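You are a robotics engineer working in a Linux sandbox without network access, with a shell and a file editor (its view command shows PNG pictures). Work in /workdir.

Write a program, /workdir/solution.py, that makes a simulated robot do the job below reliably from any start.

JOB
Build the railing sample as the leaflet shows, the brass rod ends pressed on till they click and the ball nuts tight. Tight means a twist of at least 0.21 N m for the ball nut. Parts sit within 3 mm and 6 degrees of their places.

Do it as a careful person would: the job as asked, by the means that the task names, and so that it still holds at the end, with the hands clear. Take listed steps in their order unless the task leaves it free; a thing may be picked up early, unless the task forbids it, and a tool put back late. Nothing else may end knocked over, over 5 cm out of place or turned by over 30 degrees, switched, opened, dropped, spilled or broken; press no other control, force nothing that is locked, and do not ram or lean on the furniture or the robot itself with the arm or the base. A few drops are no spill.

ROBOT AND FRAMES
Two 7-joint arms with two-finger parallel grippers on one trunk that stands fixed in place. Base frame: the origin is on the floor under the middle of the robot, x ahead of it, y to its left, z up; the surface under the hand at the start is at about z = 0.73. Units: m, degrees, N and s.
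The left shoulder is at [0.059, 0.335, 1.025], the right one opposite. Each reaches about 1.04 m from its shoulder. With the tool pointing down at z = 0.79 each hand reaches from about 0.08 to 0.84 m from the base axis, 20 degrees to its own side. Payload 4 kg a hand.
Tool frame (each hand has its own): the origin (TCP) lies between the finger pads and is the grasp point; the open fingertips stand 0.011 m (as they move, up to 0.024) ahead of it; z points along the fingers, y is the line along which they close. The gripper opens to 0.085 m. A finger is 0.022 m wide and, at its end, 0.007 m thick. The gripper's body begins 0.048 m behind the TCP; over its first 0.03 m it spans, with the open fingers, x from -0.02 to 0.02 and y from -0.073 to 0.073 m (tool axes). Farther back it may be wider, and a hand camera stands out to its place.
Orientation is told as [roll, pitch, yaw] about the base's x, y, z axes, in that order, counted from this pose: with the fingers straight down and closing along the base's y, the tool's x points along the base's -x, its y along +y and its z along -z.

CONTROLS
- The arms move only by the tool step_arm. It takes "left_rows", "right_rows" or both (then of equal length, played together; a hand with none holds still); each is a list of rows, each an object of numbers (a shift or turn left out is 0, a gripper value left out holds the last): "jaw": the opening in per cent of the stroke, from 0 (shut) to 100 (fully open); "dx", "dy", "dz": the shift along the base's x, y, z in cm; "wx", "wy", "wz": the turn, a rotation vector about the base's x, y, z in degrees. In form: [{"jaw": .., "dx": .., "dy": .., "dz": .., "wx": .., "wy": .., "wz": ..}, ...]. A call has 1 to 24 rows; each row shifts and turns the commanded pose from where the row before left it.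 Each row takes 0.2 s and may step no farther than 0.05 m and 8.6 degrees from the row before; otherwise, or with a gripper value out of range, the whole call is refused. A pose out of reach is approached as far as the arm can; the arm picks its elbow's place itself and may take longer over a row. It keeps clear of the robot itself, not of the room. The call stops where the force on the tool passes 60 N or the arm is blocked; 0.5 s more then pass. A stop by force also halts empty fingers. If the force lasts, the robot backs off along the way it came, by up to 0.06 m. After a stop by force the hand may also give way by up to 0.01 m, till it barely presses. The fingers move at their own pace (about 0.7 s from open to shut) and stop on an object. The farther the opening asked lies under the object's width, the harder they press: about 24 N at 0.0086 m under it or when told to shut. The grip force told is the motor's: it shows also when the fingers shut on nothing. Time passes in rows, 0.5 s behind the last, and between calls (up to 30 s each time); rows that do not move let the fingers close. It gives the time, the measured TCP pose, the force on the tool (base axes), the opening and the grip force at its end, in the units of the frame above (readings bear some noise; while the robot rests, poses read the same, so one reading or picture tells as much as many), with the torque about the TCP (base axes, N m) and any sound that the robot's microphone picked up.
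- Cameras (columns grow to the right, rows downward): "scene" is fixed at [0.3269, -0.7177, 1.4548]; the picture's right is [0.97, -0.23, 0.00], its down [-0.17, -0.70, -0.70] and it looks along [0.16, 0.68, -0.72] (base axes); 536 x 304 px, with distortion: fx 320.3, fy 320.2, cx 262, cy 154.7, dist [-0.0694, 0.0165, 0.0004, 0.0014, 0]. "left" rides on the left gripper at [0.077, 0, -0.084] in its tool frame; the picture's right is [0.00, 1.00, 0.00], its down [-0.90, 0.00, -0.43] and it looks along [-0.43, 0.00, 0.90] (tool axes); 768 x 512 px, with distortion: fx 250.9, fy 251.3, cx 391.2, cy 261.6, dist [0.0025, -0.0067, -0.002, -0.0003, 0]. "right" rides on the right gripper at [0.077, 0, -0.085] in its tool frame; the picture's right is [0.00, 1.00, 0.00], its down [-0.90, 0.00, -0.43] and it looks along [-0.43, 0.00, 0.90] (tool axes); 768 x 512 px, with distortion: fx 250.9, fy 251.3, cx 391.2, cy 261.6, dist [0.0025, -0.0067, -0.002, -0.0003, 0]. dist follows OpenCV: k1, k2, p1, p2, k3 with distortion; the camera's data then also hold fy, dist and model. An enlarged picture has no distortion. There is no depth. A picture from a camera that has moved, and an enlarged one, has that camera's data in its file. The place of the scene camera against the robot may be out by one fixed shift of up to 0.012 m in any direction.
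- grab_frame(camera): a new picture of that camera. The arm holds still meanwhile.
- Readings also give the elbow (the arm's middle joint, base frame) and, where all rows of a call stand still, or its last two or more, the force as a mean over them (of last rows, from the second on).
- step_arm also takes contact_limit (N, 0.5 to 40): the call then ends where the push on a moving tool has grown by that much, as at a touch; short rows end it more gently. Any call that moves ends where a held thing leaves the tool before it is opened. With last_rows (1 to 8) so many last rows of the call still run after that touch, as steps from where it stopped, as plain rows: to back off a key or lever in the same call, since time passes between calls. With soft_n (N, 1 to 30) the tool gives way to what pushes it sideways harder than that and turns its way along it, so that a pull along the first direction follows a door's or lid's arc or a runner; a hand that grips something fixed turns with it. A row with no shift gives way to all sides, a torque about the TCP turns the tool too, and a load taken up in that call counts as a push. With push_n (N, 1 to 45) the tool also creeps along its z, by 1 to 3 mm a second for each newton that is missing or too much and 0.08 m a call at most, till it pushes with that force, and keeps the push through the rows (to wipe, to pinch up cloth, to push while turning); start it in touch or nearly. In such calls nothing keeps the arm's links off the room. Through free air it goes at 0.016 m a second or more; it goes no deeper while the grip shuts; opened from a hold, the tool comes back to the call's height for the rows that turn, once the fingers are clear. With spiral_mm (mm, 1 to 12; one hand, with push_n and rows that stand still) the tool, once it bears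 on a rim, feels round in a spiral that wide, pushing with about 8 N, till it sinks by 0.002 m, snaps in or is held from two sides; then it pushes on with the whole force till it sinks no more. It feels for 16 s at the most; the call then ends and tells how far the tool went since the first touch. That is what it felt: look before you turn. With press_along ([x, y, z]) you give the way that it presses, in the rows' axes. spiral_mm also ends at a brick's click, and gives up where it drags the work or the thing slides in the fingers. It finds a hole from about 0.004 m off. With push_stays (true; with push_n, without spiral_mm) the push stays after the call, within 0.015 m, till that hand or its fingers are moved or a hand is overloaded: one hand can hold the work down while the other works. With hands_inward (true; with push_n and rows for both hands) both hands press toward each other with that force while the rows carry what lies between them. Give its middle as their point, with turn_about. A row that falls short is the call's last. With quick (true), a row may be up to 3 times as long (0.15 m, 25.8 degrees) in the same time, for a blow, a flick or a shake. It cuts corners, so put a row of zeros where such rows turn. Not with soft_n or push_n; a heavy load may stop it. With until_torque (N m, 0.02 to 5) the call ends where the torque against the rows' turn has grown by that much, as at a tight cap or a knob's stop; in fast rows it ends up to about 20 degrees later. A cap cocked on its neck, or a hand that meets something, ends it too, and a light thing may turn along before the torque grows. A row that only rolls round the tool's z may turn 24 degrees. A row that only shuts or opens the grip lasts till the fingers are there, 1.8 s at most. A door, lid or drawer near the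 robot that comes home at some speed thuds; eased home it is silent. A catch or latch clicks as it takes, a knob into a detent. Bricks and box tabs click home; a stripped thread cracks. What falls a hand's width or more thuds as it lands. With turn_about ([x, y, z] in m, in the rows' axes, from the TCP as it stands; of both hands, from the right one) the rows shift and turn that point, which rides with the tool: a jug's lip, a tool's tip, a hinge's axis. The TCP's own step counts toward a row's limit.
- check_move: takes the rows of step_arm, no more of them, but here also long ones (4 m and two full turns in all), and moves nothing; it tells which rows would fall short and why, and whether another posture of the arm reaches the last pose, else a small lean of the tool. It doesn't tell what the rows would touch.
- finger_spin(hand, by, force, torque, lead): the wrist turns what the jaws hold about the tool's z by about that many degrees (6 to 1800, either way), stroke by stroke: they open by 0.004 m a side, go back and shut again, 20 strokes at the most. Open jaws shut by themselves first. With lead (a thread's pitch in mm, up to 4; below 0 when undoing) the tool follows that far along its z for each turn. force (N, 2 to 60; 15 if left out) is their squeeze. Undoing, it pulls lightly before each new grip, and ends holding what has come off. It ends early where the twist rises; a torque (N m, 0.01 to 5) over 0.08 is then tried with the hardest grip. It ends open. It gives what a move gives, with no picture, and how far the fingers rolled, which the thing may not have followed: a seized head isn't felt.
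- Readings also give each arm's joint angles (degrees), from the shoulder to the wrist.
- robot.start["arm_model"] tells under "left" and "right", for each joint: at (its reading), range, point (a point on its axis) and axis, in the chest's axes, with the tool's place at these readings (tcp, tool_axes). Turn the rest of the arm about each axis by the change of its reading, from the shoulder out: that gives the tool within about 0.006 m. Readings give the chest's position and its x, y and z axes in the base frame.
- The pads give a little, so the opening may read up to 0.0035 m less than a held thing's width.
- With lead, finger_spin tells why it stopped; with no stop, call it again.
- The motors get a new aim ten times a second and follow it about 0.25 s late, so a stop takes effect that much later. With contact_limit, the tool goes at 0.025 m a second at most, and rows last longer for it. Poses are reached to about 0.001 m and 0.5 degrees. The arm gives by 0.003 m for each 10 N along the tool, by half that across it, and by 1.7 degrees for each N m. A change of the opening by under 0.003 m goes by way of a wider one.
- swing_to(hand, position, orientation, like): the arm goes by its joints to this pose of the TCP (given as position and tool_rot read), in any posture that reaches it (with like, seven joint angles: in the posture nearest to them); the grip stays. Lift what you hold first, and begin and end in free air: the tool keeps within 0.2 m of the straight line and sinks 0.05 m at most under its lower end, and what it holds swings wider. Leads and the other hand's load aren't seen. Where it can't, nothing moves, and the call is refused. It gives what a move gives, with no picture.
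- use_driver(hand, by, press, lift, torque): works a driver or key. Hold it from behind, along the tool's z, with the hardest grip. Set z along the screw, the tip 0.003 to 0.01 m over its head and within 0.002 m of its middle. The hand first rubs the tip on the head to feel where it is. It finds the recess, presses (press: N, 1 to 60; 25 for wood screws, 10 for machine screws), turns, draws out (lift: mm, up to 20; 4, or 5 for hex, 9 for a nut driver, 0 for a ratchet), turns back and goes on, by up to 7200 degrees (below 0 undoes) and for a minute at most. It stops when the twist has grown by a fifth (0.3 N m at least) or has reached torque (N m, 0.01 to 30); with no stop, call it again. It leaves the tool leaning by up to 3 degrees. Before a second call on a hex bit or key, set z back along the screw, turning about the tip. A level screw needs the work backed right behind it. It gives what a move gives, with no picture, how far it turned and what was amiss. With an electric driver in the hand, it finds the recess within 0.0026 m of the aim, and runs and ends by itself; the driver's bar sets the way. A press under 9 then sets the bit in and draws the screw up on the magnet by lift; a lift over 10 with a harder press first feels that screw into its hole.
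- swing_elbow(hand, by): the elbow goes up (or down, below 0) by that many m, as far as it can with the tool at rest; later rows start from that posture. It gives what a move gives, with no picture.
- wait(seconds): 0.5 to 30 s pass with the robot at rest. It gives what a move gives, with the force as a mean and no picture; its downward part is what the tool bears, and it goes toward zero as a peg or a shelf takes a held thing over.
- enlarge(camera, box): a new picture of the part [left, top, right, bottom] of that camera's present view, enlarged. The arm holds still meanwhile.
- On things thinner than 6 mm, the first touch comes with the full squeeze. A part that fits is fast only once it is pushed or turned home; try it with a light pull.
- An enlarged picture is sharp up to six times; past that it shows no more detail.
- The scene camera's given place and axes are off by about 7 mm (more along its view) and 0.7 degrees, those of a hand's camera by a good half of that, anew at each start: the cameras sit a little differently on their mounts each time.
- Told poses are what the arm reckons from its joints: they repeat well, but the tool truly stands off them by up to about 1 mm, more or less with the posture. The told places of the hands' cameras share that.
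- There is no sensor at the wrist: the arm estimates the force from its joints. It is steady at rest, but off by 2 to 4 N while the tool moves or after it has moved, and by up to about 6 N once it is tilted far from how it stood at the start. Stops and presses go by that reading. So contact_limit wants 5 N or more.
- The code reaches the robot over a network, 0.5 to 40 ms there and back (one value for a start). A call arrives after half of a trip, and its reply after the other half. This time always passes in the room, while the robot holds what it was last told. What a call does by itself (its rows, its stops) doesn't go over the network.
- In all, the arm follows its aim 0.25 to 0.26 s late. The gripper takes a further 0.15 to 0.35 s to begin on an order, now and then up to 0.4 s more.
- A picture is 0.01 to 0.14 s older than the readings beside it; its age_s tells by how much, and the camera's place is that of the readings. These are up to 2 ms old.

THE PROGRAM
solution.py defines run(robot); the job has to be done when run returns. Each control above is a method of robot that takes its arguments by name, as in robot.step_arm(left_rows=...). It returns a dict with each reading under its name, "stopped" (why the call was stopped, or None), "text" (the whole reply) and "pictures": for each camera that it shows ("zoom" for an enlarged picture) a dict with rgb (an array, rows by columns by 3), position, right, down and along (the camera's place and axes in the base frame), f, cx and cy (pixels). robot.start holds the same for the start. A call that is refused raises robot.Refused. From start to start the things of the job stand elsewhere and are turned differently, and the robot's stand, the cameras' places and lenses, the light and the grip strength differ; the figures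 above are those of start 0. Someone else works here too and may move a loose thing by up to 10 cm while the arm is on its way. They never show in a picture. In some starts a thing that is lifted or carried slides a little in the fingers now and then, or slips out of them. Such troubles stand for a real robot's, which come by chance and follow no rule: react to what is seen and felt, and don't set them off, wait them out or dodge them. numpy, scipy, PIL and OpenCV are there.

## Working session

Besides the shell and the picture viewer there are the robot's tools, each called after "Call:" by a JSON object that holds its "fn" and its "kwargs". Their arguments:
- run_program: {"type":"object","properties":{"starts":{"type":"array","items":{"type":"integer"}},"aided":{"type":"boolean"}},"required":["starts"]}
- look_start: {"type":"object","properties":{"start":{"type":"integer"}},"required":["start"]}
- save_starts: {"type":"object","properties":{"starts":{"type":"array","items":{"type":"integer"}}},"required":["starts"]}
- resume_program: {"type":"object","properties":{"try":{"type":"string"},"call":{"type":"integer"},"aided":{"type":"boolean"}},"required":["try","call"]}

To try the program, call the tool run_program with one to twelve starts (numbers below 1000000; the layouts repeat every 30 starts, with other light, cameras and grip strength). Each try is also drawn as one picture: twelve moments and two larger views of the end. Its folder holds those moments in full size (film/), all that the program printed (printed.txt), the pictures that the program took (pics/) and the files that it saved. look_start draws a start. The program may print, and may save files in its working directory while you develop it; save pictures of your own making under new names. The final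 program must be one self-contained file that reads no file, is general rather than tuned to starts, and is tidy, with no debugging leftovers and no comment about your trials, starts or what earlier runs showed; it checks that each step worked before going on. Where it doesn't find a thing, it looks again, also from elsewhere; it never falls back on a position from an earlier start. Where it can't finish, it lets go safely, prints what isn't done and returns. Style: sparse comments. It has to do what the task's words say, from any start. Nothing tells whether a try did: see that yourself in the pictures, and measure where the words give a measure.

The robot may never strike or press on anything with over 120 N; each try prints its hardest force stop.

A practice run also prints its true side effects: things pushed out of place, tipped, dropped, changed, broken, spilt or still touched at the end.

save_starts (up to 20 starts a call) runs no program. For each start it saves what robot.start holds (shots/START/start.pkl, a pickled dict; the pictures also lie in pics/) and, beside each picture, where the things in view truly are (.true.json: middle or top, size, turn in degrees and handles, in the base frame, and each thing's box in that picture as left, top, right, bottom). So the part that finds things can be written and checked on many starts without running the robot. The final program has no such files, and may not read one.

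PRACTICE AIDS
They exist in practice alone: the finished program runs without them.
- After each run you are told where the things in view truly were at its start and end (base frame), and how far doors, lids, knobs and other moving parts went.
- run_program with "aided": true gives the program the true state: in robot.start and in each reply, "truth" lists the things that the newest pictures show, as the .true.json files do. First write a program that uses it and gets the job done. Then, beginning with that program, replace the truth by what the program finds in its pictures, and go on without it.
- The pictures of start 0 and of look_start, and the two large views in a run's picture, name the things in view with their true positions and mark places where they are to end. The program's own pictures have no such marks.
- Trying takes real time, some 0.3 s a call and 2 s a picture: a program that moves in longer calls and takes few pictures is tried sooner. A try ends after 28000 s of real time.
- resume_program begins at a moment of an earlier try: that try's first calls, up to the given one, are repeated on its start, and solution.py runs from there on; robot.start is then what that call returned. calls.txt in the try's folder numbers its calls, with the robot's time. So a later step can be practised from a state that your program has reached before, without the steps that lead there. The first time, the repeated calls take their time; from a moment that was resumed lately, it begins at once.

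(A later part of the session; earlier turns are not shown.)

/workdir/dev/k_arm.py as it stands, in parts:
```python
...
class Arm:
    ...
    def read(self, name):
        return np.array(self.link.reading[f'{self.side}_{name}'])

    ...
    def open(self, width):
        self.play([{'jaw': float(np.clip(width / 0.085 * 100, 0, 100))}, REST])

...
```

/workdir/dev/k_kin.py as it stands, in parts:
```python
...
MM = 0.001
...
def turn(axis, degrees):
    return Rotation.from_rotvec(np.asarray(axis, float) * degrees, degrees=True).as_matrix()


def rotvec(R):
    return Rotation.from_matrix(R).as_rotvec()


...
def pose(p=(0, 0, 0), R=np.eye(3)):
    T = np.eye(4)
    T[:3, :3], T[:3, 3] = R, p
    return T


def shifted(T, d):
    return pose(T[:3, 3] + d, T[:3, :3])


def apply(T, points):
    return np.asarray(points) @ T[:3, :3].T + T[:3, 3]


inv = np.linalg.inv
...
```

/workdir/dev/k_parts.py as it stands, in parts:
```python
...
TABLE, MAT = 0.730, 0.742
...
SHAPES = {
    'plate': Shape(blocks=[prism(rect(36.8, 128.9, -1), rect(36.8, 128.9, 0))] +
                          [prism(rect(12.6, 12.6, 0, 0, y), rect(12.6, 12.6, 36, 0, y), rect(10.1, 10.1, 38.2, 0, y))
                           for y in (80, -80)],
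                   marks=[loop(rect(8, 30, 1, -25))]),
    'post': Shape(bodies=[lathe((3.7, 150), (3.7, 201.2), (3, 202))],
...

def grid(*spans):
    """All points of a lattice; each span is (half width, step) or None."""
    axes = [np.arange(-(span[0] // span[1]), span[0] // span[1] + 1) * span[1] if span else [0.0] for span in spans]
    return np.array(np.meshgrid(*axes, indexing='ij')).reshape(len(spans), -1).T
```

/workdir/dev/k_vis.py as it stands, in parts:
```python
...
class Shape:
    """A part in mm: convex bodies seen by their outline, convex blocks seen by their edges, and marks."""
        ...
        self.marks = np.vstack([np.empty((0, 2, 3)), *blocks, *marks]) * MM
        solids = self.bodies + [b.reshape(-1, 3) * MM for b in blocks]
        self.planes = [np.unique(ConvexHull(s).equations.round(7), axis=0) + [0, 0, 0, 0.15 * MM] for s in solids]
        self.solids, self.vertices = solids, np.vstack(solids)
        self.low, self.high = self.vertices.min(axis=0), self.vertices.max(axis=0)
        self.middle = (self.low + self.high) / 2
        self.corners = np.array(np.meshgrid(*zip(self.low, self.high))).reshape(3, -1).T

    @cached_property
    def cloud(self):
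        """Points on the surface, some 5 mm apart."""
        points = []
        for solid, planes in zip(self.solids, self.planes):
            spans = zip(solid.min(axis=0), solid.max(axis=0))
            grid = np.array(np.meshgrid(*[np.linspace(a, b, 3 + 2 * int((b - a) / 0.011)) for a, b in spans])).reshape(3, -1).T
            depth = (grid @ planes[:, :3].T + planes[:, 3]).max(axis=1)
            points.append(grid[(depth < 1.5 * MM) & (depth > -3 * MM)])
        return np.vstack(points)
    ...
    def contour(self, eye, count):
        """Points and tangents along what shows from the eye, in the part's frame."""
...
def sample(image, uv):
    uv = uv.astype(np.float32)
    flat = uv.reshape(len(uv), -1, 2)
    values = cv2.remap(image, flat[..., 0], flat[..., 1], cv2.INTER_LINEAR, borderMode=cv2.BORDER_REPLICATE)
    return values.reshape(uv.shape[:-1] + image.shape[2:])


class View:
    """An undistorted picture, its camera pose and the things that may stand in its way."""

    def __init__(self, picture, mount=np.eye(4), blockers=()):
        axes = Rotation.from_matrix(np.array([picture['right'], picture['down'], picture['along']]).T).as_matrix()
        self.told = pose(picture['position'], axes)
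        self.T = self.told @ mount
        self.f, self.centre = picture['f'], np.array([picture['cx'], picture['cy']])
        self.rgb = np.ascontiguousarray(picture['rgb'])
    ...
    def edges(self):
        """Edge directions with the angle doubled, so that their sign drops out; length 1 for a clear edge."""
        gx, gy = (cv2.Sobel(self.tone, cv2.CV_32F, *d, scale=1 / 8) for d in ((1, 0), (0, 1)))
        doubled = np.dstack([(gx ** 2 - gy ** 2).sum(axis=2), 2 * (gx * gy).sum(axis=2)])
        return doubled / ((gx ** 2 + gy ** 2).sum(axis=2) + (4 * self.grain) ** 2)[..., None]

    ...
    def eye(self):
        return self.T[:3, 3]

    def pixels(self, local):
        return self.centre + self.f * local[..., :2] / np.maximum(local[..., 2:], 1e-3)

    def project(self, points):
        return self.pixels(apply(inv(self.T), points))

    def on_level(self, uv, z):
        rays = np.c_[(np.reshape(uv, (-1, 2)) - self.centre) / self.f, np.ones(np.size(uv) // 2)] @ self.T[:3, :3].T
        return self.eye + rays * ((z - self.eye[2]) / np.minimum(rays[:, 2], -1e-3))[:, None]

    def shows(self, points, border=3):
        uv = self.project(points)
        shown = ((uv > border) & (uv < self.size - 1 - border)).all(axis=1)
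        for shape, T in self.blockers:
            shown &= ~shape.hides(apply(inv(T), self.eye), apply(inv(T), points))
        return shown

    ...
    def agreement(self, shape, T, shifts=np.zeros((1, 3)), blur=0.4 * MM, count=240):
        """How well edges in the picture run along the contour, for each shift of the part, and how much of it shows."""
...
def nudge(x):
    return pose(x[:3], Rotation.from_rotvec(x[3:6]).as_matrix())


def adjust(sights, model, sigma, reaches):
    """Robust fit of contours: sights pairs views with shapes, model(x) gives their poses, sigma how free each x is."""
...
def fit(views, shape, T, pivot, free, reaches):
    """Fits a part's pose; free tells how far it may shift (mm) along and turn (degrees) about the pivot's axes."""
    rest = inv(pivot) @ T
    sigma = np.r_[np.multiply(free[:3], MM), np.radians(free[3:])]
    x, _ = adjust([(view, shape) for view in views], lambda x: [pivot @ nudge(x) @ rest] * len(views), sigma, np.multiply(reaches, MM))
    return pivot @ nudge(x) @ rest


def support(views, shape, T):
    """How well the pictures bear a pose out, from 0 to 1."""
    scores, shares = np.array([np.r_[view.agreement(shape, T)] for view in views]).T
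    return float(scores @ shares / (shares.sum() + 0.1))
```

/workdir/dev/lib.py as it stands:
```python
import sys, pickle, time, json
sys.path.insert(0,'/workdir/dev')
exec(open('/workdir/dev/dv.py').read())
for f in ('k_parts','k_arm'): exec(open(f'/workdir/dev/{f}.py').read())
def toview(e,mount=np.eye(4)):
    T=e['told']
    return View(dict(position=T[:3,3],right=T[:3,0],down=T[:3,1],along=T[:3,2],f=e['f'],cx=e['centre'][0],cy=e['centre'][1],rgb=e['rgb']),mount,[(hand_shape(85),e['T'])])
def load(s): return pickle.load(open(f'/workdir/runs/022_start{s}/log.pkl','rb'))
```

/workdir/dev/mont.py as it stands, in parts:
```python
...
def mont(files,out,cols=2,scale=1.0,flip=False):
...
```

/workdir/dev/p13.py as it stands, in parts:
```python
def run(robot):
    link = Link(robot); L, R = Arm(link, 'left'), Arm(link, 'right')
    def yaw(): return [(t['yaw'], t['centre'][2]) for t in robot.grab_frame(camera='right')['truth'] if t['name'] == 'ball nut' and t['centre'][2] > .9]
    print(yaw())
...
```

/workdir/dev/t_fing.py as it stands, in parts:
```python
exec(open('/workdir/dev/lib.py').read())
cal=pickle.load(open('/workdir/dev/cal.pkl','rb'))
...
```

View /workdir/pics/m.png

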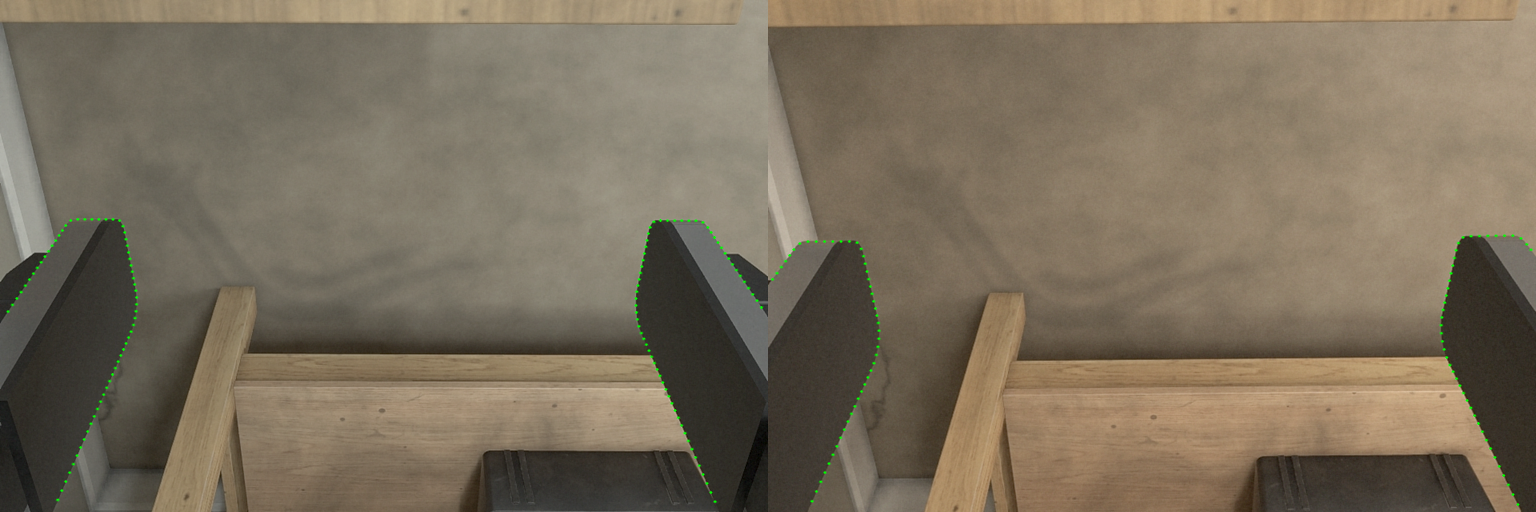

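```bash
cd /workdir; python3 - <<'E'
s=open('dev/k_parts.py').read()
s=s.replace('''

def grid(''','''PAD_EDGE = [(6.05 + 4.8 * np.cos(a), 5.9 + 4.8 * np.sin(a)) for a in np.linspace(0, np.pi / 2, 6)] + [(10.85, -26.7)]
OPEN_PADS = Shape(bodies=[[(0.4 + side * x, finger * y, z) for x, z in PAD_EDGE for side in (1, -1) for y in (42.5, 49.15)]
                          for finger in (1, -1)])


def grid(''')
open('dev/k_parts.py','w').write(s)
E
cat > dev/k_find.py <<'E'


CELL = 2 * MM
COUNTS = {'post': 2, 'rail': 1, 'rod': 3, 'cover': 2, 'washer': 2, 'nut': 2, 'neck': 2, 'end': 3}
# Ways to rest on a level, the usual one first: a tilt, and the turn after which it looks the same from above.
RESTS = {
    'post': [(turn(Y, 0), 90), (turn(Y, 90), 180)],
    'rail': [(turn(Y, 0), 180), (turn(X, 90), 180)],
    'rod': [(turn(Y, 90), 180)],
    'cover': [(turn(Y, 0), 90), (turn(Y, 90), 180)],
    'washer': [(turn(Y, 0), 0), (turn(Y, 90), 180)],
    'nut': [(turn(Y, 0), 0), (turn(Y, 75), 360)],
    'neck': [(turn(Y, 0), 0), (turn(Y, 90), 180)],
    'end': [(turn(Y, 0), 0), (turn(Y, 90), 180)],
}
BRASS = ('neck', 'end')


def about(point, R):
    return pose(point, R) @ pose(-np.asarray(point))


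def resting(shape, R, xy, level):
    """The pose with the middle over xy and the lowest point on the level."""
    return pose(np.r_[xy - (R @ shape.middle)[:2], level - (shape.vertices @ R[2]).min()], R)


def twins(kind, T):
    """Poses that are easily taken for this one."""
    shape, upright = SHAPES[kind], abs(T[2, 2]) > 0.7
    turns = [np.eye(3)]
    if kind in ('cover', 'washer', 'end') or not upright and kind in ('post', 'rod'):
        turns.append(turn(Y, 180))
    if kind == 'post':
        turns += [R @ turn(Z, 90) for R in turns]
    return [T @ about(shape.middle, R) for R in turns]


def brass_share(views, shape, T):
    shares = []
    for view in views:
        points = apply(T, shape.middle + (shape.cloud - shape.middle) * 0.7)
        shown = points[view.shows(points)]
        if len(shown):
            r, g, b = sample(view.rgb, view.project(shown)).astype(float).T
            shares.append(np.mean((b < 0.42 * r) & (g > 0.5 * r)))
    return np.mean(shares) if shares else 0.0


def calibrate(views, fingers, tool, plate):
    """A camera's error of mounting and the plate's pose, from pictures of the plate and of the open fingers."""
    sights = [(view, SHAPES['plate']) for view in views] + [(fingers, OPEN_PADS)]
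    for view, _ in sights:
        view.T = view.told
    shifts = grid((20, 1.5), (20, 1.5), None) * MM
    plate = shifted(plate, np.median([shifts[view.agreement(SHAPES['plate'], plate, shifts, MM)[0].argmax()] for view in views], axis=0))
    shifts = grid((12, 1), (12, 1), (20, 2)) * MM @ fingers.T[:3, :3].T
    mount = pose(-shifts[fingers.agreement(OPEN_PADS, tool, shifts, 0.5 * MM, 80)[0].argmax()] @ fingers.T[:3, :3])
    for view, _ in sights:
        view.T = view.told @ mount

    def model(x):
        return [view.T @ inv(view.T @ nudge(x)) @ T for (view, _), T in zip(sights, [plate @ nudge(x[6:])] * len(views) + [tool])]

    sigma = np.r_[[2 * MM] * 3, [0.007] * 3, 5 * MM, 5 * MM, 0.5 * MM, 1e-3, 1e-3, 0.03]
    x, quality = adjust(sights, model, sigma, np.array([6, 5, 4, 3, 2, 1.5, 1, 0.8]) * MM)
    return mount @ nudge(x), plate @ nudge(x[6:]), quality


class Chart:
    """Pictures laid on a level of the bench, as seen from straight above."""

    def __init__(self, views, low, high):
        self.views, self.low = views, np.asarray(low)
        self.size = tuple(((high - self.low) / CELL).astype(int).tolist())
        self.open = [np.ones(view.rgb.shape[:2], np.float32) for view in views]
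        for view, mask in zip(views, self.open):
            mask[:3] = mask[-3:] = mask[:, :3] = mask[:, -3:] = 0
            for shape, T in view.blockers:
                self.blank(view, mask, shape, T)

    @staticmethod
    def blank(view, mask, shape, T):
        for solid in shape.solids:
            local = apply(inv(view.T) @ T, solid)
            if (local[:, 2] > 0.01).all():
                hull = cv2.convexHull(view.pixels(local).round().astype(np.int32))
                cv2.fillConvexPoly(mask, hull, 0)
                cv2.polylines(mask, [hull], True, 0, 5)

    def explain(self, shape, T):
        """Takes a thing that is known out of the search."""
        for view, mask in zip(self.views, self.open):
            self.blank(view, mask, shape, T)
            view.blockers.append((shape, T))

    def warp(self, view, image, z):
        H = inv(view.T)[:3] @ [[CELL, 0, self.low[0]], [0, CELL, self.low[1]], [0, 0, z], [0, 0, 1]]
        H[:2] = view.f * H[:2] + np.outer(view.centre, H[2])
        return cv2.warpPerspective(image, H, self.size, flags=cv2.INTER_LINEAR | cv2.WARP_INVERSE_MAP)

    def places(self, mask):
        return self.low + np.argwhere(mask)[:, ::-1] * CELL

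    def edges(self, z):
        total, weight = 0.0, 0.6
        for view, mask in zip(self.views, self.open):
            shown = self.warp(view, mask, z)[..., None]
            total, weight = total + directions(self.warp(view, view.tone, z), 10 * view.grain) * shown, weight + shown
        field = total / weight
        return field - cv2.blur(field, (11, 11))

    def guesses(self, shape, tilt, period, level, count):
        """The poses at which the outline from above best meets the edges."""
        T = resting(shape, tilt, np.zeros(2), level)
        points, tangents = shape.contour(apply(inv(T), [0, 0, level + 0.6]), 300)
        points, tangents = apply(T, points), tangents @ tilt.T
        field = self.edges(np.median(points[:, 2]))
        half = int(np.linalg.norm(points[:, :2], axis=1).max() / CELL) + 2
        field = cv2.copyMakeBorder(field, half, half, half, half, cv2.BORDER_CONSTANT)
        yaws = np.linspace(0, period, 1 + int(np.radians(period) * half / 2.2), endpoint=False)
        best, which = np.full(self.size[::-1], -1.0, np.float32), np.zeros(self.size[::-1])
        for yaw in yaws:
            (u, v, _), (tx, ty, _) = turn(Z, yaw) @ points.T / CELL, turn(Z, yaw) @ tangents.T
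            template = np.zeros((2 * half + 1, 2 * half + 1, 2), np.float32)
            np.add.at(template, (half + v.round().astype(int), half + u.round().astype(int)), np.c_[ty ** 2 - tx ** 2, -2 * tx * ty])
            score = cv2.matchTemplate(field, template / len(points), cv2.TM_CCORR)
            which[score > best], best = yaw, np.maximum(score, best)
        peaks = (best == ndimage.maximum_filter(best, 9)) & (best > 0.08)
        order = np.argsort(-best[peaks])[:count]
        return [resting(shape, turn(Z, yaw) @ tilt, xy, level) for xy, yaw in zip(self.places(peaks)[order], which[peaks][order])]

    def weigh(self, kind, T):
        """Fits a guess to the pictures that show it and tells how well they bear it out."""
        shape = SHAPES[kind]
        views = [view for view in self.views if view.shows(apply(T, shape.corners)).any()]
        if not views:
            return 0.0, T
        shifts = grid((6, 1.5), (6, 1.5), (8, 4)) * MM
        T = shifted(T, shifts[sum(np.multiply(*view.agreement(shape, T, shifts, MM, 120)) for view in views).argmax()])
        T = fit(views, shape, T, pose(apply(T, shape.middle)), (3, 3, 3, 2, 2, 3), (4, 2.5))
        T = max(twins(kind, T), key=lambda T: support(views, shape, T))
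        T = fit(views, shape, T, pose(apply(T, shape.middle)), (2, 2, 2, 3, 3, 3), (2, 1.5))
        coloured = (brass_share(views, shape, T) > 0.35) == (kind in BRASS)
        return support(views, shape, T) * (1 if coloured else 0.5), T
E
python3 - <<'E'
s=open('/workdir/dev/k_vis.py').read()
old=s[s.index('''        """Edge directions with the angle'''):s.index('''    @cached_property
    def grain''')]
s=s.replace(old,'''        return directions(self.tone, 4 * self.grain)

''')
s=s.replace('''class View:''','''def directions(image, faint):
    """Edge directions with the angle doubled, so that their sign drops out; length 1 for a clear edge."""
    gx, gy = (cv2.Sobel(image, cv2.CV_32F, *d, scale=1 / 8) for d in ((1, 0), (0, 1)))
    xx, yy, xy = (product @ np.ones(3, np.float32) for product in (gx * gx, gy * gy, gx * gy))
    return np.dstack([xx - yy, 2 * xy]) / (xx + yy + faint ** 2)[..., None]


class View:''')
open('/workdir/dev/k_vis.py','w').write(s)
s=open('/workdir/dev/lib.py').read()
s=s.replace("('k_parts','k_arm')","('k_parts','k_find','k_arm')")
open('/workdir/dev/lib.py','w').write(s)
E
cat > dev/t_cal2.py <<'E'
exec(open('/workdir/dev/lib.py').read())
out={}
for s in range(10):
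    d=load(s); P=d['P']; res={}
    for side in ('left','right'):
        V=[toview(e) for e in d['log'] if e['side']==side and e['tag'] in ('cal0','cal1','cal2','cal3','sur0','sur1')]
        e=[e for e in d['log'] if e['side']==side and e['tag']=='fingers'][0]; F=toview(e); F.blockers=[]
        t0=time.process_time()
        m,T,q=calibrate(V,F,e['T'],pose(P))
        print(s,side,'mount',(m[:3,3]/MM).round(2),np.degrees(rotvec(m[:3,:3])).round(2),'P',(T[:3,3]/MM).round(2),np.degrees(rotvec(T[:3,:3])).round(2),'q',round(q,2),round(time.process_time()-t0,1))
        res[side]=(m,T)
    out[s]=res
pickle.dump(out,open('/workdir/dev/cal.pkl','wb'))
E
python3 dev/t_cal2.py
```

```text
0 left mount [-0.25 -2.06 -3.71] [-0.13  0.19  0.42] P [427.35  10.81 753.74] [0.   0.02 0.1 ] q 0.6 0.8
0 right mount [ 2.63 -1.65 -3.82] [-0.13 -0.3  -0.04] P [426.81   9.53 753.58] [-0.01  0.03 -0.11] q 0.73 0.6
1 left mount [ 0.02 -1.36  0.7 ] [-0.31 -0.03 -0.15] P [528.9   60.26 753.85] [-0.02  0.    0.06] q 0.79 0.6
1 right mount [ 1.13  0.77 -4.53] [ 0.   -0.04 -0.27] P [528.29  60.09 753.77] [-0.02 -0.01  0.05] q 0.82 0.6
2 left mount [-0.84 -2.28 -2.58] [-0.2   0.34 -0.23] P [577.68  11.79 754.04] [0.02 0.01 0.21] q 0.71 0.6
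2 right mount [0.6  0.72 2.82] [-0.42 -0.21 -0.06] P [576.81  10.65 754.49] [-0.01  0.02  0.01] q 0.7 0.4
3 left mount [ 2.65 -2.24  4.4 ] [ 0.56 -0.18 -0.06] P [478.33  60.15 754.06] [-0.01  0.01  0.  ] q 0.78 0.5
3 right mount [-4.94  0.61 -6.81] [0.13 0.37 0.  ] P [478.4   59.98 754.01] [-0.   -0.01 -0.  ] q 0.83 0.4
4 left mount [ 3.05 -3.82  1.82] [-0.19  0.06  0.18] P [427.52   9.92 753.36] [-0.01  0.02  0.04] q 0.79 0.4
4 right mount [-2.68  2.66 -1.88] [-0.67  0.16  0.22] P [428.36   8.66 754.16] [-0.01  0.02 -0.04] q 0.7 0.4
5 left mount [-10.5   -8.65  -7.61] [-0.15  0.29  0.19] P [524.6  102.17 753.91] [-0.    0.    0.42] q 0.14 0.4
5 right mount [-0.4  -2.05  6.69] [-0.48  0.03 -0.32] P [527.61 109.77 754.28] [-0.    0.01 -0.02] q 0.76 0.5
6 left mount [-0.59  1.08 -0.7 ] [-0.3  -0.25  0.1 ] P [577.72  60.15 753.77] [-0.    0.02 -0.07] q 0.8 0.5
6 right mount [0.62 1.63 4.13] [-0.14 -0.01  0.  ] P [577.72  59.84 753.89] [-0.01  0.02 -0.07] q 0.79 0.4
7 left mount [0.7  2.23 5.7 ] [ 0.42 -0.21  0.88] P [529.06  59.61 754.82] [-0.03 -0.01 -0.08] q 0.63 0.5
7 right mount [-2.41  3.19  0.29] [-0.06 -0.1   0.3 ] P [528.79  59.82 754.14] [-0.   -0.   -0.12] q 0.73 0.6
8 left mount [-1.84  0.89  5.25] [ 0.46  0.03 -0.25] P [427.3   60.49 753.82] [0.01 0.03 0.07] q 0.7 0.5
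8 right mount [-2.55  2.7   1.98] [0.38 0.15 0.47] P [428.01  60.06 753.83] [ 0.01  0.   -0.11] q 0.77 0.4
9 left mount [  2.04   2.83 -11.65] [-0.42 -0.22  0.11] P [528.59 -90.31 754.26] [-0.03  0.    0.01] q 0.71 0.4
9 right mount [ 6.63 -2.12 -6.06] [ 0.03 -0.48  0.14] P [528.07 -90.81 753.94] [-0.02  0.01 -0.11] q 0.73 0.4
```

```bash
cd /workdir; python3 - <<'E'
s=open('dev/k_find.py').read()
i,j=s.index('def calibrate'),s.index('class Chart')
s=s[:i]+'''def calibrate(views, fingers, tool, plate):
    """A camera's error of mounting and the plate's pose, from pictures of the plate and of the open fingers."""
    shape, shifts = SHAPES['plate'], grid((24, 1.5), (24, 1.5), None) * MM
    plate = shifted(plate, np.median([shifts[view.agreement(shape, plate, shifts, MM)[0].argmax()] for view in views], axis=0))
    sigma = np.r_[4 * MM, 4 * MM, 7 * MM, [0.007] * 3, 5 * MM, 5 * MM, 0.5 * MM, 1e-3, 1e-3, 0.03]
    mount, far = np.eye(4), [(view, shape) for view in views]
    for sights, reaches in ((far, (8, 6, 5, 4, 3, 2, 1.5)), (far + [(fingers, OPEN_PADS)], (2.5, 2, 1.5, 1, 0.8))):
        for view, _ in sights:
            view.T = view.told @ mount

        def model(x):
            return [view.T @ inv(view.T @ nudge(x)) @ (tool if view is fingers else plate @ nudge(x[6:])) for view, _ in sights]

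        x, quality = adjust(sights, model, sigma, np.multiply(reaches, MM))
        mount, plate = mount @ nudge(x), plate @ nudge(x[6:])
    for view in views:
        view.T = view.told @ mount
    return mount, plate, quality


'''+s[j:]
open('dev/k_find.py','w').write(s)
E
python3 dev/t_cal2.py | grep -E '^(5|7|0)'
cat > dev/t_find.py <<'E'
exec(open('/workdir/dev/lib.py').read())
cal=pickle.load(open('/workdir/dev/cal.pkl','rb'))
NAME={'post':'square post','rail':'handrail','rod':'cross rod','cover':'square cover','washer':'stepped washer','nut':'ball nut','neck':'brass neck','end':'brass rod end'}
for s in map(int,sys.argv[1:]):
    d=load(s); truth=d['log'][9]['truth']; P=cal[s]['left'][1]
    V=[toview(e,cal[s][e['side']][0]) for e in d['log'] if e['tag'][:3]=='sur']
    C=Chart(V,P[:2,3]-[0.3,0.72],P[:2,3]+[0.36,0.7]); C.explain(SHAPES['plate'],P)
    print('start',s)
    for kind,n in COUNTS.items():
        t0=time.process_time(); S=SHAPES[kind]; out=[]
        for r,(tilt,period) in enumerate(RESTS[kind]):
            for level in (MAT+.002,TABLE):
                for k,T in enumerate(C.guesses(S,tilt,period,level,n+3)):
                    q,T=C.weigh(kind,T); out.append((q,T,f'{r}{"mt"[level==TABLE]}{k}'))
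        out.sort(key=lambda o:-o[0]); kept=[]
        for q,T,tag in out:
            c=apply(T,S.middle)
            if all(np.linalg.norm(c-apply(U,S.middle))>.015 for _,U,_ in kept): kept.append((q,T,tag))
        txt=[]
        for q,T,tag in kept[:n+2]:
            c=apply(T,S.middle); t=min([t for t in truth if t['name']==NAME[kind]],key=lambda t:np.linalg.norm(c-t['centre']))
            e=(c-t['centre'])/MM; yaw=np.degrees(np.arctan2(T[1,0],T[0,0]))
            txt.append(f"{q:.2f}[{tag}]"+(f"e{np.round(e).astype(int).tolist()}t{np.degrees(np.arccos(np.clip(T[2,2],-1,1))):.0f}".replace(' ','')+(f"y{(yaw-t['yaw']+45)%180-45:.0f}" if kind in('post','cover','rail') else '') if np.linalg.norm(e)<20 else f'X{np.round(c[:2]-P[:2,3],2).tolist()}'))
        for q,T,tag in kept[:n]: C.explain(S,T)
        print(f'  {kind:6s} {time.process_time()-t0:4.1f}s',' '.join(txt))
E
python3 dev/t_find.py 3 9
```

```text
0 left mount [-0.23 -2.06 -3.71] [-0.13  0.18  0.43] P [427.35  10.81 753.72] [-0.    0.04  0.09] q 0.61 0.8
0 right mount [ 2.64 -1.66 -3.82] [-0.13 -0.3  -0.04] P [426.81   9.53 753.57] [-0.02  0.05 -0.12] q 0.73 0.7
5 left mount [-1.29 -0.89 14.2 ] [0.07 0.19 0.51] P [528.   109.66 754.25] [-0.05  0.   -0.07] q 0.69 0.7
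5 right mount [-0.41 -2.06  6.68] [-0.48  0.03 -0.32] P [527.61 109.77 754.32] [-0.01  0.   -0.01] q 0.76 0.7
7 left mount [0.78 2.22 5.74] [ 0.42 -0.23  0.91] P [529.05  59.61 754.76] [-0.05 -0.   -0.1 ] q 0.62 0.7
7 right mount [-2.39  3.17  0.32] [-0.06 -0.11  0.3 ] P [528.79  59.82 754.12] [ 0.    0.   -0.13] q 0.72 0.7
start 3
  post    8.9s 0.67[0m0]e[0,0,-1]t0y0 0.55[1t2]X[0.02, -0.03] 0.54[1t0]X[0.02, -0.53] 0.50[1t4]X[0.05, 0.06]
  rail   14.7s 0.81[0t0]e[-1,0,-2]t2y-0 0.62[0t1]e[-5,15,-8]t4y-0 0.51[0t3]X[-0.18, 0.14]
  rod     7.3s 0.69[0t0]e[5,4,-17]t91 0.60[0m1]X[-0.11, 0.25] 0.60[0t5]X[-0.06, 0.29] 0.55[0t3]X[0.04, -0.55] 0.51[0m3]X[0.26, -0.12]
  cover   6.0s 0.69[0t1]e[2,2,-3]t177y89 0.66[0t0]e[0,0,0]t4y0 0.36[1t4]X[-0.12, 0.36] 0.36[0t4]X[0.29, 0.0]
  washer  7.1s 0.66[0m1]e[1,1,2]t4 0.63[0t3]e[0,-2,-8]t180 0.54[1m0]X[0.24, -0.14] 0.43[1t3]X[-0.17, 0.3]
  nut    16.7s 0.68[0m1]e[0,0,0]t1 0.68[0m0]e[1,0,-1]t3 0.39[1m0]X[-0.14, 0.24] 0.35[1m2]X[0.02, -0.5]
  neck    8.7s 0.80[0t4]e[0,0,0]t6 0.78[0m1]e[1,0,0]t2 0.60[0m3]X[-0.1, -0.07] 0.57[0m2]X[0.07, -0.28]
  end    23.0s 0.82[0m1]e[1,0,-1]t5 0.73[0t0]X[-0.1, -0.07] 0.73[0t2]e[1,-1,0]t1 0.38[1m0]X[0.12, -0.28] 0.36[1m1]X[0.12, -0.2]
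start 9
  post    9.1s 0.64[0m0]e[0,-1,0]t0y-0 0.42[1t0]X[-0.14, 0.08] 0.41[1t2]X[-0.14, -0.02] 0.41[0m1]e[1,-1,-2]t0y0
  rail   13.7s 0.84[0t0]e[0,-1,-1]t3y-1 0.53[0m2]X[-0.18, 0.02] 0.49[0m1]X[-0.18, 0.04]
  rod     8.3s 0.66[0t0]e[6,5,-16]t90 0.57[0t1]X[-0.06, 0.29] 0.56[0m2]X[-0.11, 0.25] 0.55[0t5]X[-0.23, 0.4] 0.53[0t2]X[-0.23, 0.42]
  cover   7.9s 0.69[1t4]X[0.0, 0.31] 0.60[0t0]e[0,-1,2]t6y-0 0.59[1m1]X[0.0, 0.27] 0.56[1t0]X[0.0, 0.26]
  washer  6.2s 0.65[0m2]e[0,0,2]t2 0.64[0m1]e[0,-3,-5]t179 0.61[0m0]X[-0.08, -0.15] 0.47[1t4]X[-0.12, 0.11]
  nut    16.2s 0.49[0m3]e[-1,-1,1]t1 0.45[0m1]e[0,-1,2]t2 0.42[0t0]X[-0.07, -0.14] 0.37[1m0]X[0.22, -0.05]
  neck    7.7s 0.69[0m1]e[0,-1,1]t2 0.47[0t3]X[0.04, -0.48] 0.46[0t1]X[-0.09, 0.01] 0.44[0m4]X[-0.2, -0.31]
  end    23.9s 0.75[0t5]e[1,-1,1]t4 0.67[0t1]e[4,1,-4]t174 0.43[0t0]X[-0.07, -0.15] 0.35[1m1]X[0.12, -0.28] 0.31[1m4]X[0.12, -0.2]
```

```bash
cd /workdir; python3 - <<'E'
exec(open('/workdir/dev/lib.py').read())
d=load(9); S=[e for e in d['log'] if e['tag'][:3]=='sur']
mont([S[k]['rgb'][:,:,::-1].copy() for k in (0,2,5,6)],'/workdir/pics/m.png',2,1.0)
E
```

```text
(no output)
```

View /workdir/pics/m.png

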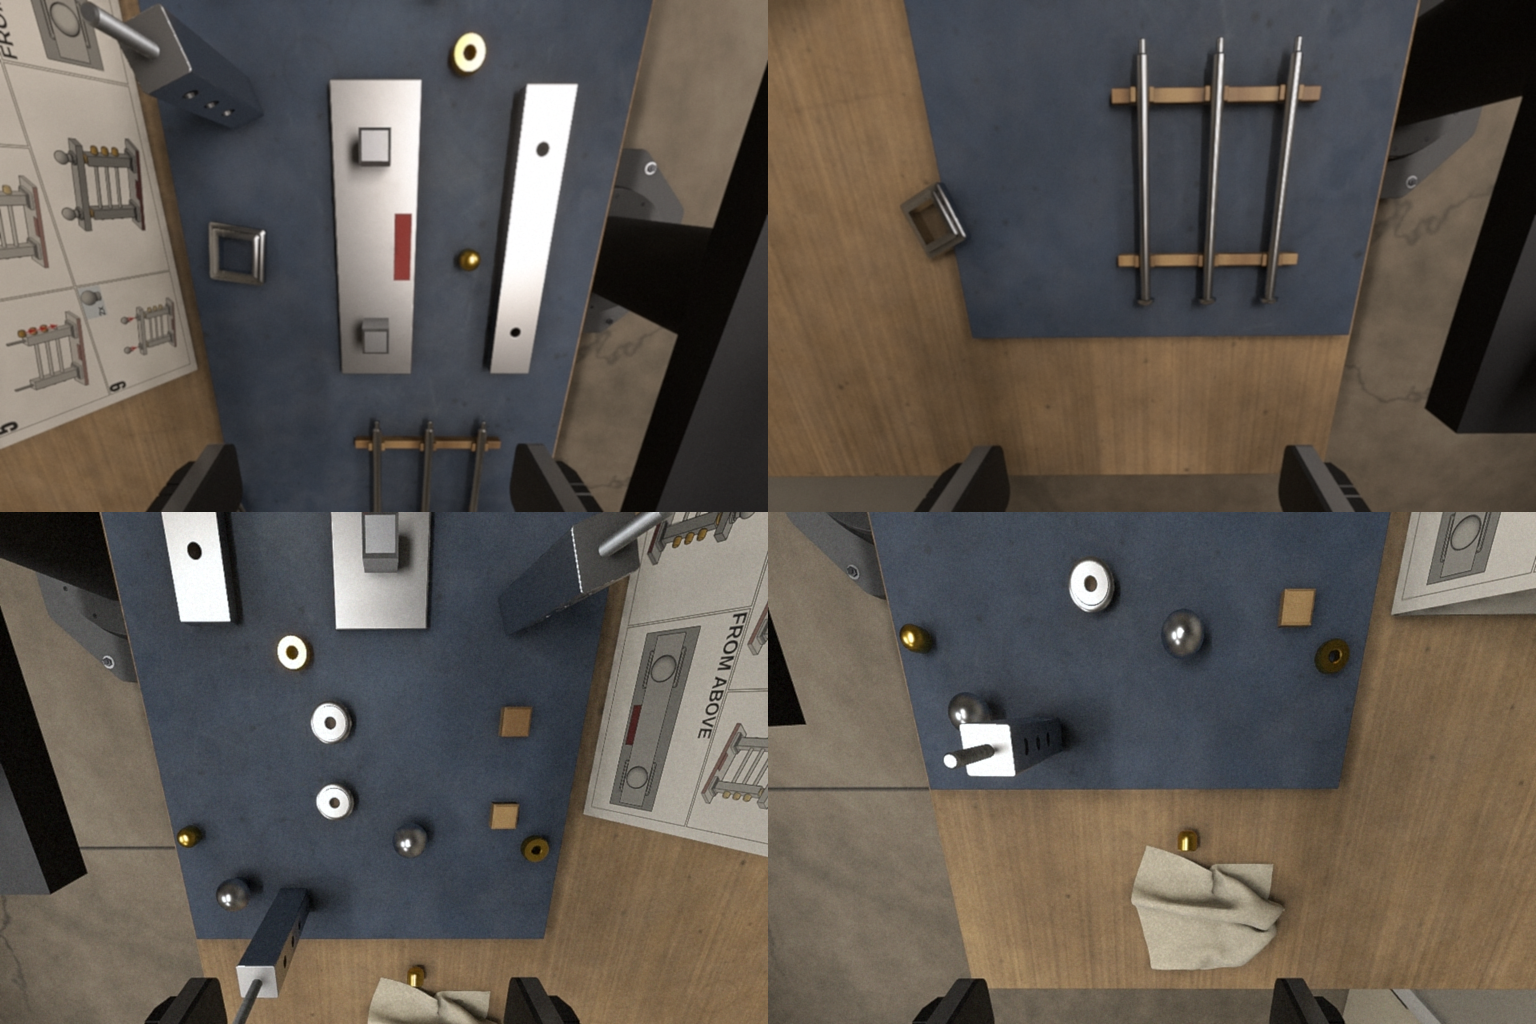

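```bash
cd /workdir; python3 - <<'E'
exec(open('/workdir/dev/lib.py').read())
cal=pickle.load(open('/workdir/dev/cal.pkl','rb'))
d=load(9); S=[e for e in d['log'] if e['tag'][:3]=='sur']; P=cal[9]['left'][1][:3,3]
v0=toview(S[0],cal[9]['left'][0]); v5=toview(S[5],cal[9]['right'][0]); v6=toview(S[6],cal[9]['right'][0])
for z in (.73,.735,.74): print(v0.on_level([195,370],z)[0]-P, v5.on_level([584,303],z)[0]-P, v6.on_level([1392-768,613-512],z)[0]-P)
def sheet(w=180,h=300,a=45,x=205,y=-15,z=-20,yaw=0):
    c,s=np.cos(np.radians(a)),np.sin(np.radians(a))
    pts=np.array([[0,-w,0],[0,w,0],[h*c,w,h*s],[h*c,-w,h*s]])@turn(Z,yaw).T+[x,y,z]
    return pts
ims=[]
for s in (5,1):
    st=pickle.load(open(f'/workdir/shots/{s}/start.pkl','rb')); P=cal[s]['left'][1][:3,3]
    for c in ('scene','left'):
        v=View(st['pictures'][c]); im=cv2.resize(v.rgb[:,:,::-1].copy(),(768,int(768*v.size[1]/v.size[0]))); k=768/v.size[0]
        cv2.polylines(im,[(v.project(sheet()*MM+P)*k).astype(np.int32)],True,(0,255,0),1); ims.append(im)
mont(ims,'/workdir/pics/m.png',2,1.0)
E
```

```text
[ 0.207  0.137 -0.024] [ 0.207 -0.291 -0.024] [ 0.207 -0.286 -0.024]
[ 0.204  0.135 -0.019] [ 0.205 -0.29  -0.019] [ 0.205 -0.287 -0.019]
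[ 0.202  0.132 -0.014] [ 0.202 -0.289 -0.014] [ 0.202 -0.288 -0.014]
```

View /workdir/pics/m.png

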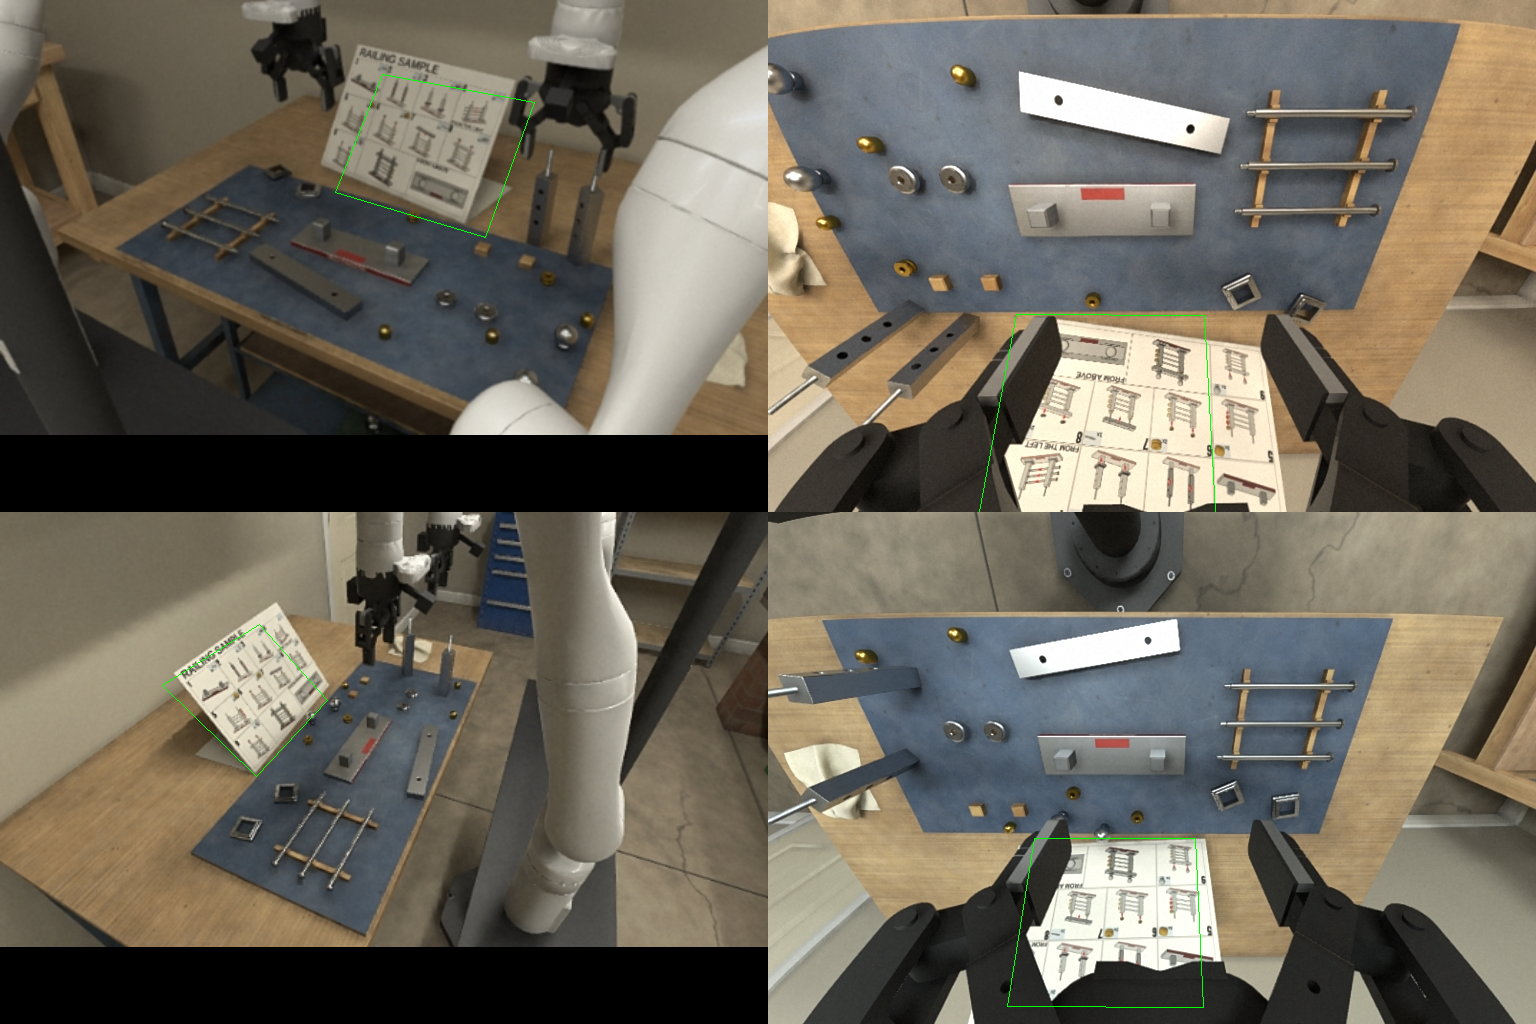

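```bash
cd /workdir; grep -rh -i "leaflet" runs/*/printed.txt | cut -c1-250 | sort | uniq | head -8; python3 - <<'E'
exec(open('/workdir/dev/lib.py').read())
cal=pickle.load(open('/workdir/dev/cal.pkl','rb'))
ims=[]
for s in range(10):
    d=load(s); P=cal[s]['left'][1]
    V=[toview(e,cal[s][e['side']][0]) for e in d['log'] if e['tag'][:3]=='sur']
    C=Chart(V,P[:2,3]-[0.3,0.72],P[:2,3]+[0.4,0.7])
    st=np.array([np.where(C.warp(v,m,.735)[...,None]>.9,C.warp(v,v.rgb,.735),np.nan) for v,m in zip(V,C.open)])
    import warnings; warnings.simplefilter('ignore')
    ims.append(np.nan_to_num(np.nanmedian(st,axis=0)).astype('u1')[:,:,::-1])
cv2.imwrite('/workdir/pics/m.png',cv2.resize(np.vstack([np.hstack(ims[:5]),np.hstack(ims[5:])]),None,fx=.9,fy=.9,interpolation=cv2.INTER_AREA))
E
```

```text
leaflet [235, 104, 547, 312] 2.46 times; it has an f, cx and cy of its own (512, 768, 3)
leaflet left t 65.3 p [0.6468, 0.0297, 1.126] rot [-0.1, -20.0, 0.1] F [-2.3, 1.0, 0.2] T [-0.15, -0.45, 0.01] op 0.0851 0.0 q [14.6, 46.3, -59.8, 39.8, 56.1, 94.0, 132.7]  []Traceback (most recent call last):
  File "<stdin>", line 11, in <module>
    return _nx.concatenate(arrs, 0, dtype=dtype, casting=casting)
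           ~~~~~~~~~~~~~~~^^^^^^^^^^^^^^^^^^^^^^^^^^^^^^^^^^^^^^^
ValueError: all the input array dimensions except for the concatenation axis must match exactly, but along dimension 1, the array at index 0 has size 1746 and the array at index 1 has size 1745
```

View /workdir/pics/m.png

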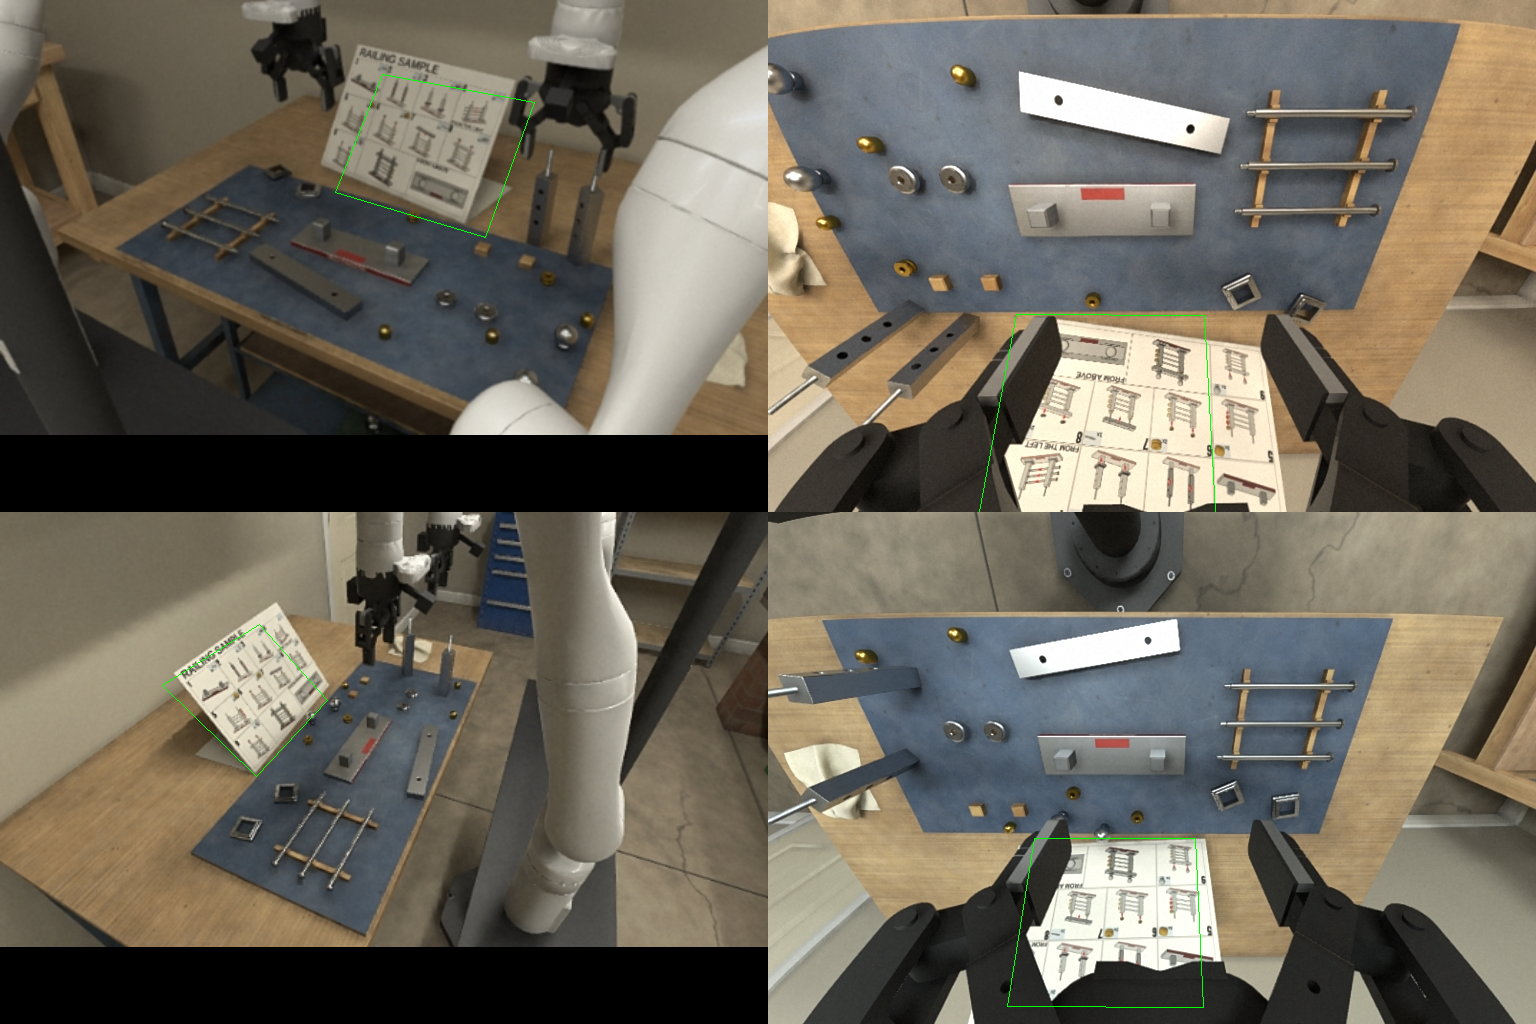

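```bash
cd /workdir; sed -i 's|((high - self.low) / CELL).astype(int)|((high - self.low) / CELL).round().astype(int)|' dev/k_find.py; python3 - <<'E'
exec(open('/workdir/dev/lib.py').read())
cal=pickle.load(open('/workdir/dev/cal.pkl','rb'))
ims=[]
for s in range(10):
    d=load(s); P=cal[s]['left'][1]
    V=[toview(e,cal[s][e['side']][0]) for e in d['log'] if e['tag'][:3]=='sur']
    C=Chart(V,P[:2,3]-[0.3,0.72],P[:2,3]+[0.4,0.7])
    st=np.array([np.where(C.warp(v,m,.735)[...,None]>.9,C.warp(v,v.rgb,.735),np.nan) for v,m in zip(V,C.open)])
    import warnings; warnings.simplefilter('ignore')
    ims.append(np.nan_to_num(np.nanmedian(st,axis=0)).astype('u1')[:,:,::-1])
cv2.imwrite('/workdir/pics/m.png',cv2.resize(np.vstack([np.hstack(ims[:5]),np.hstack(ims[5:])]),None,fx=.9,fy=.9,interpolation=cv2.INTER_AREA))
E
```

```text
(no output)
```

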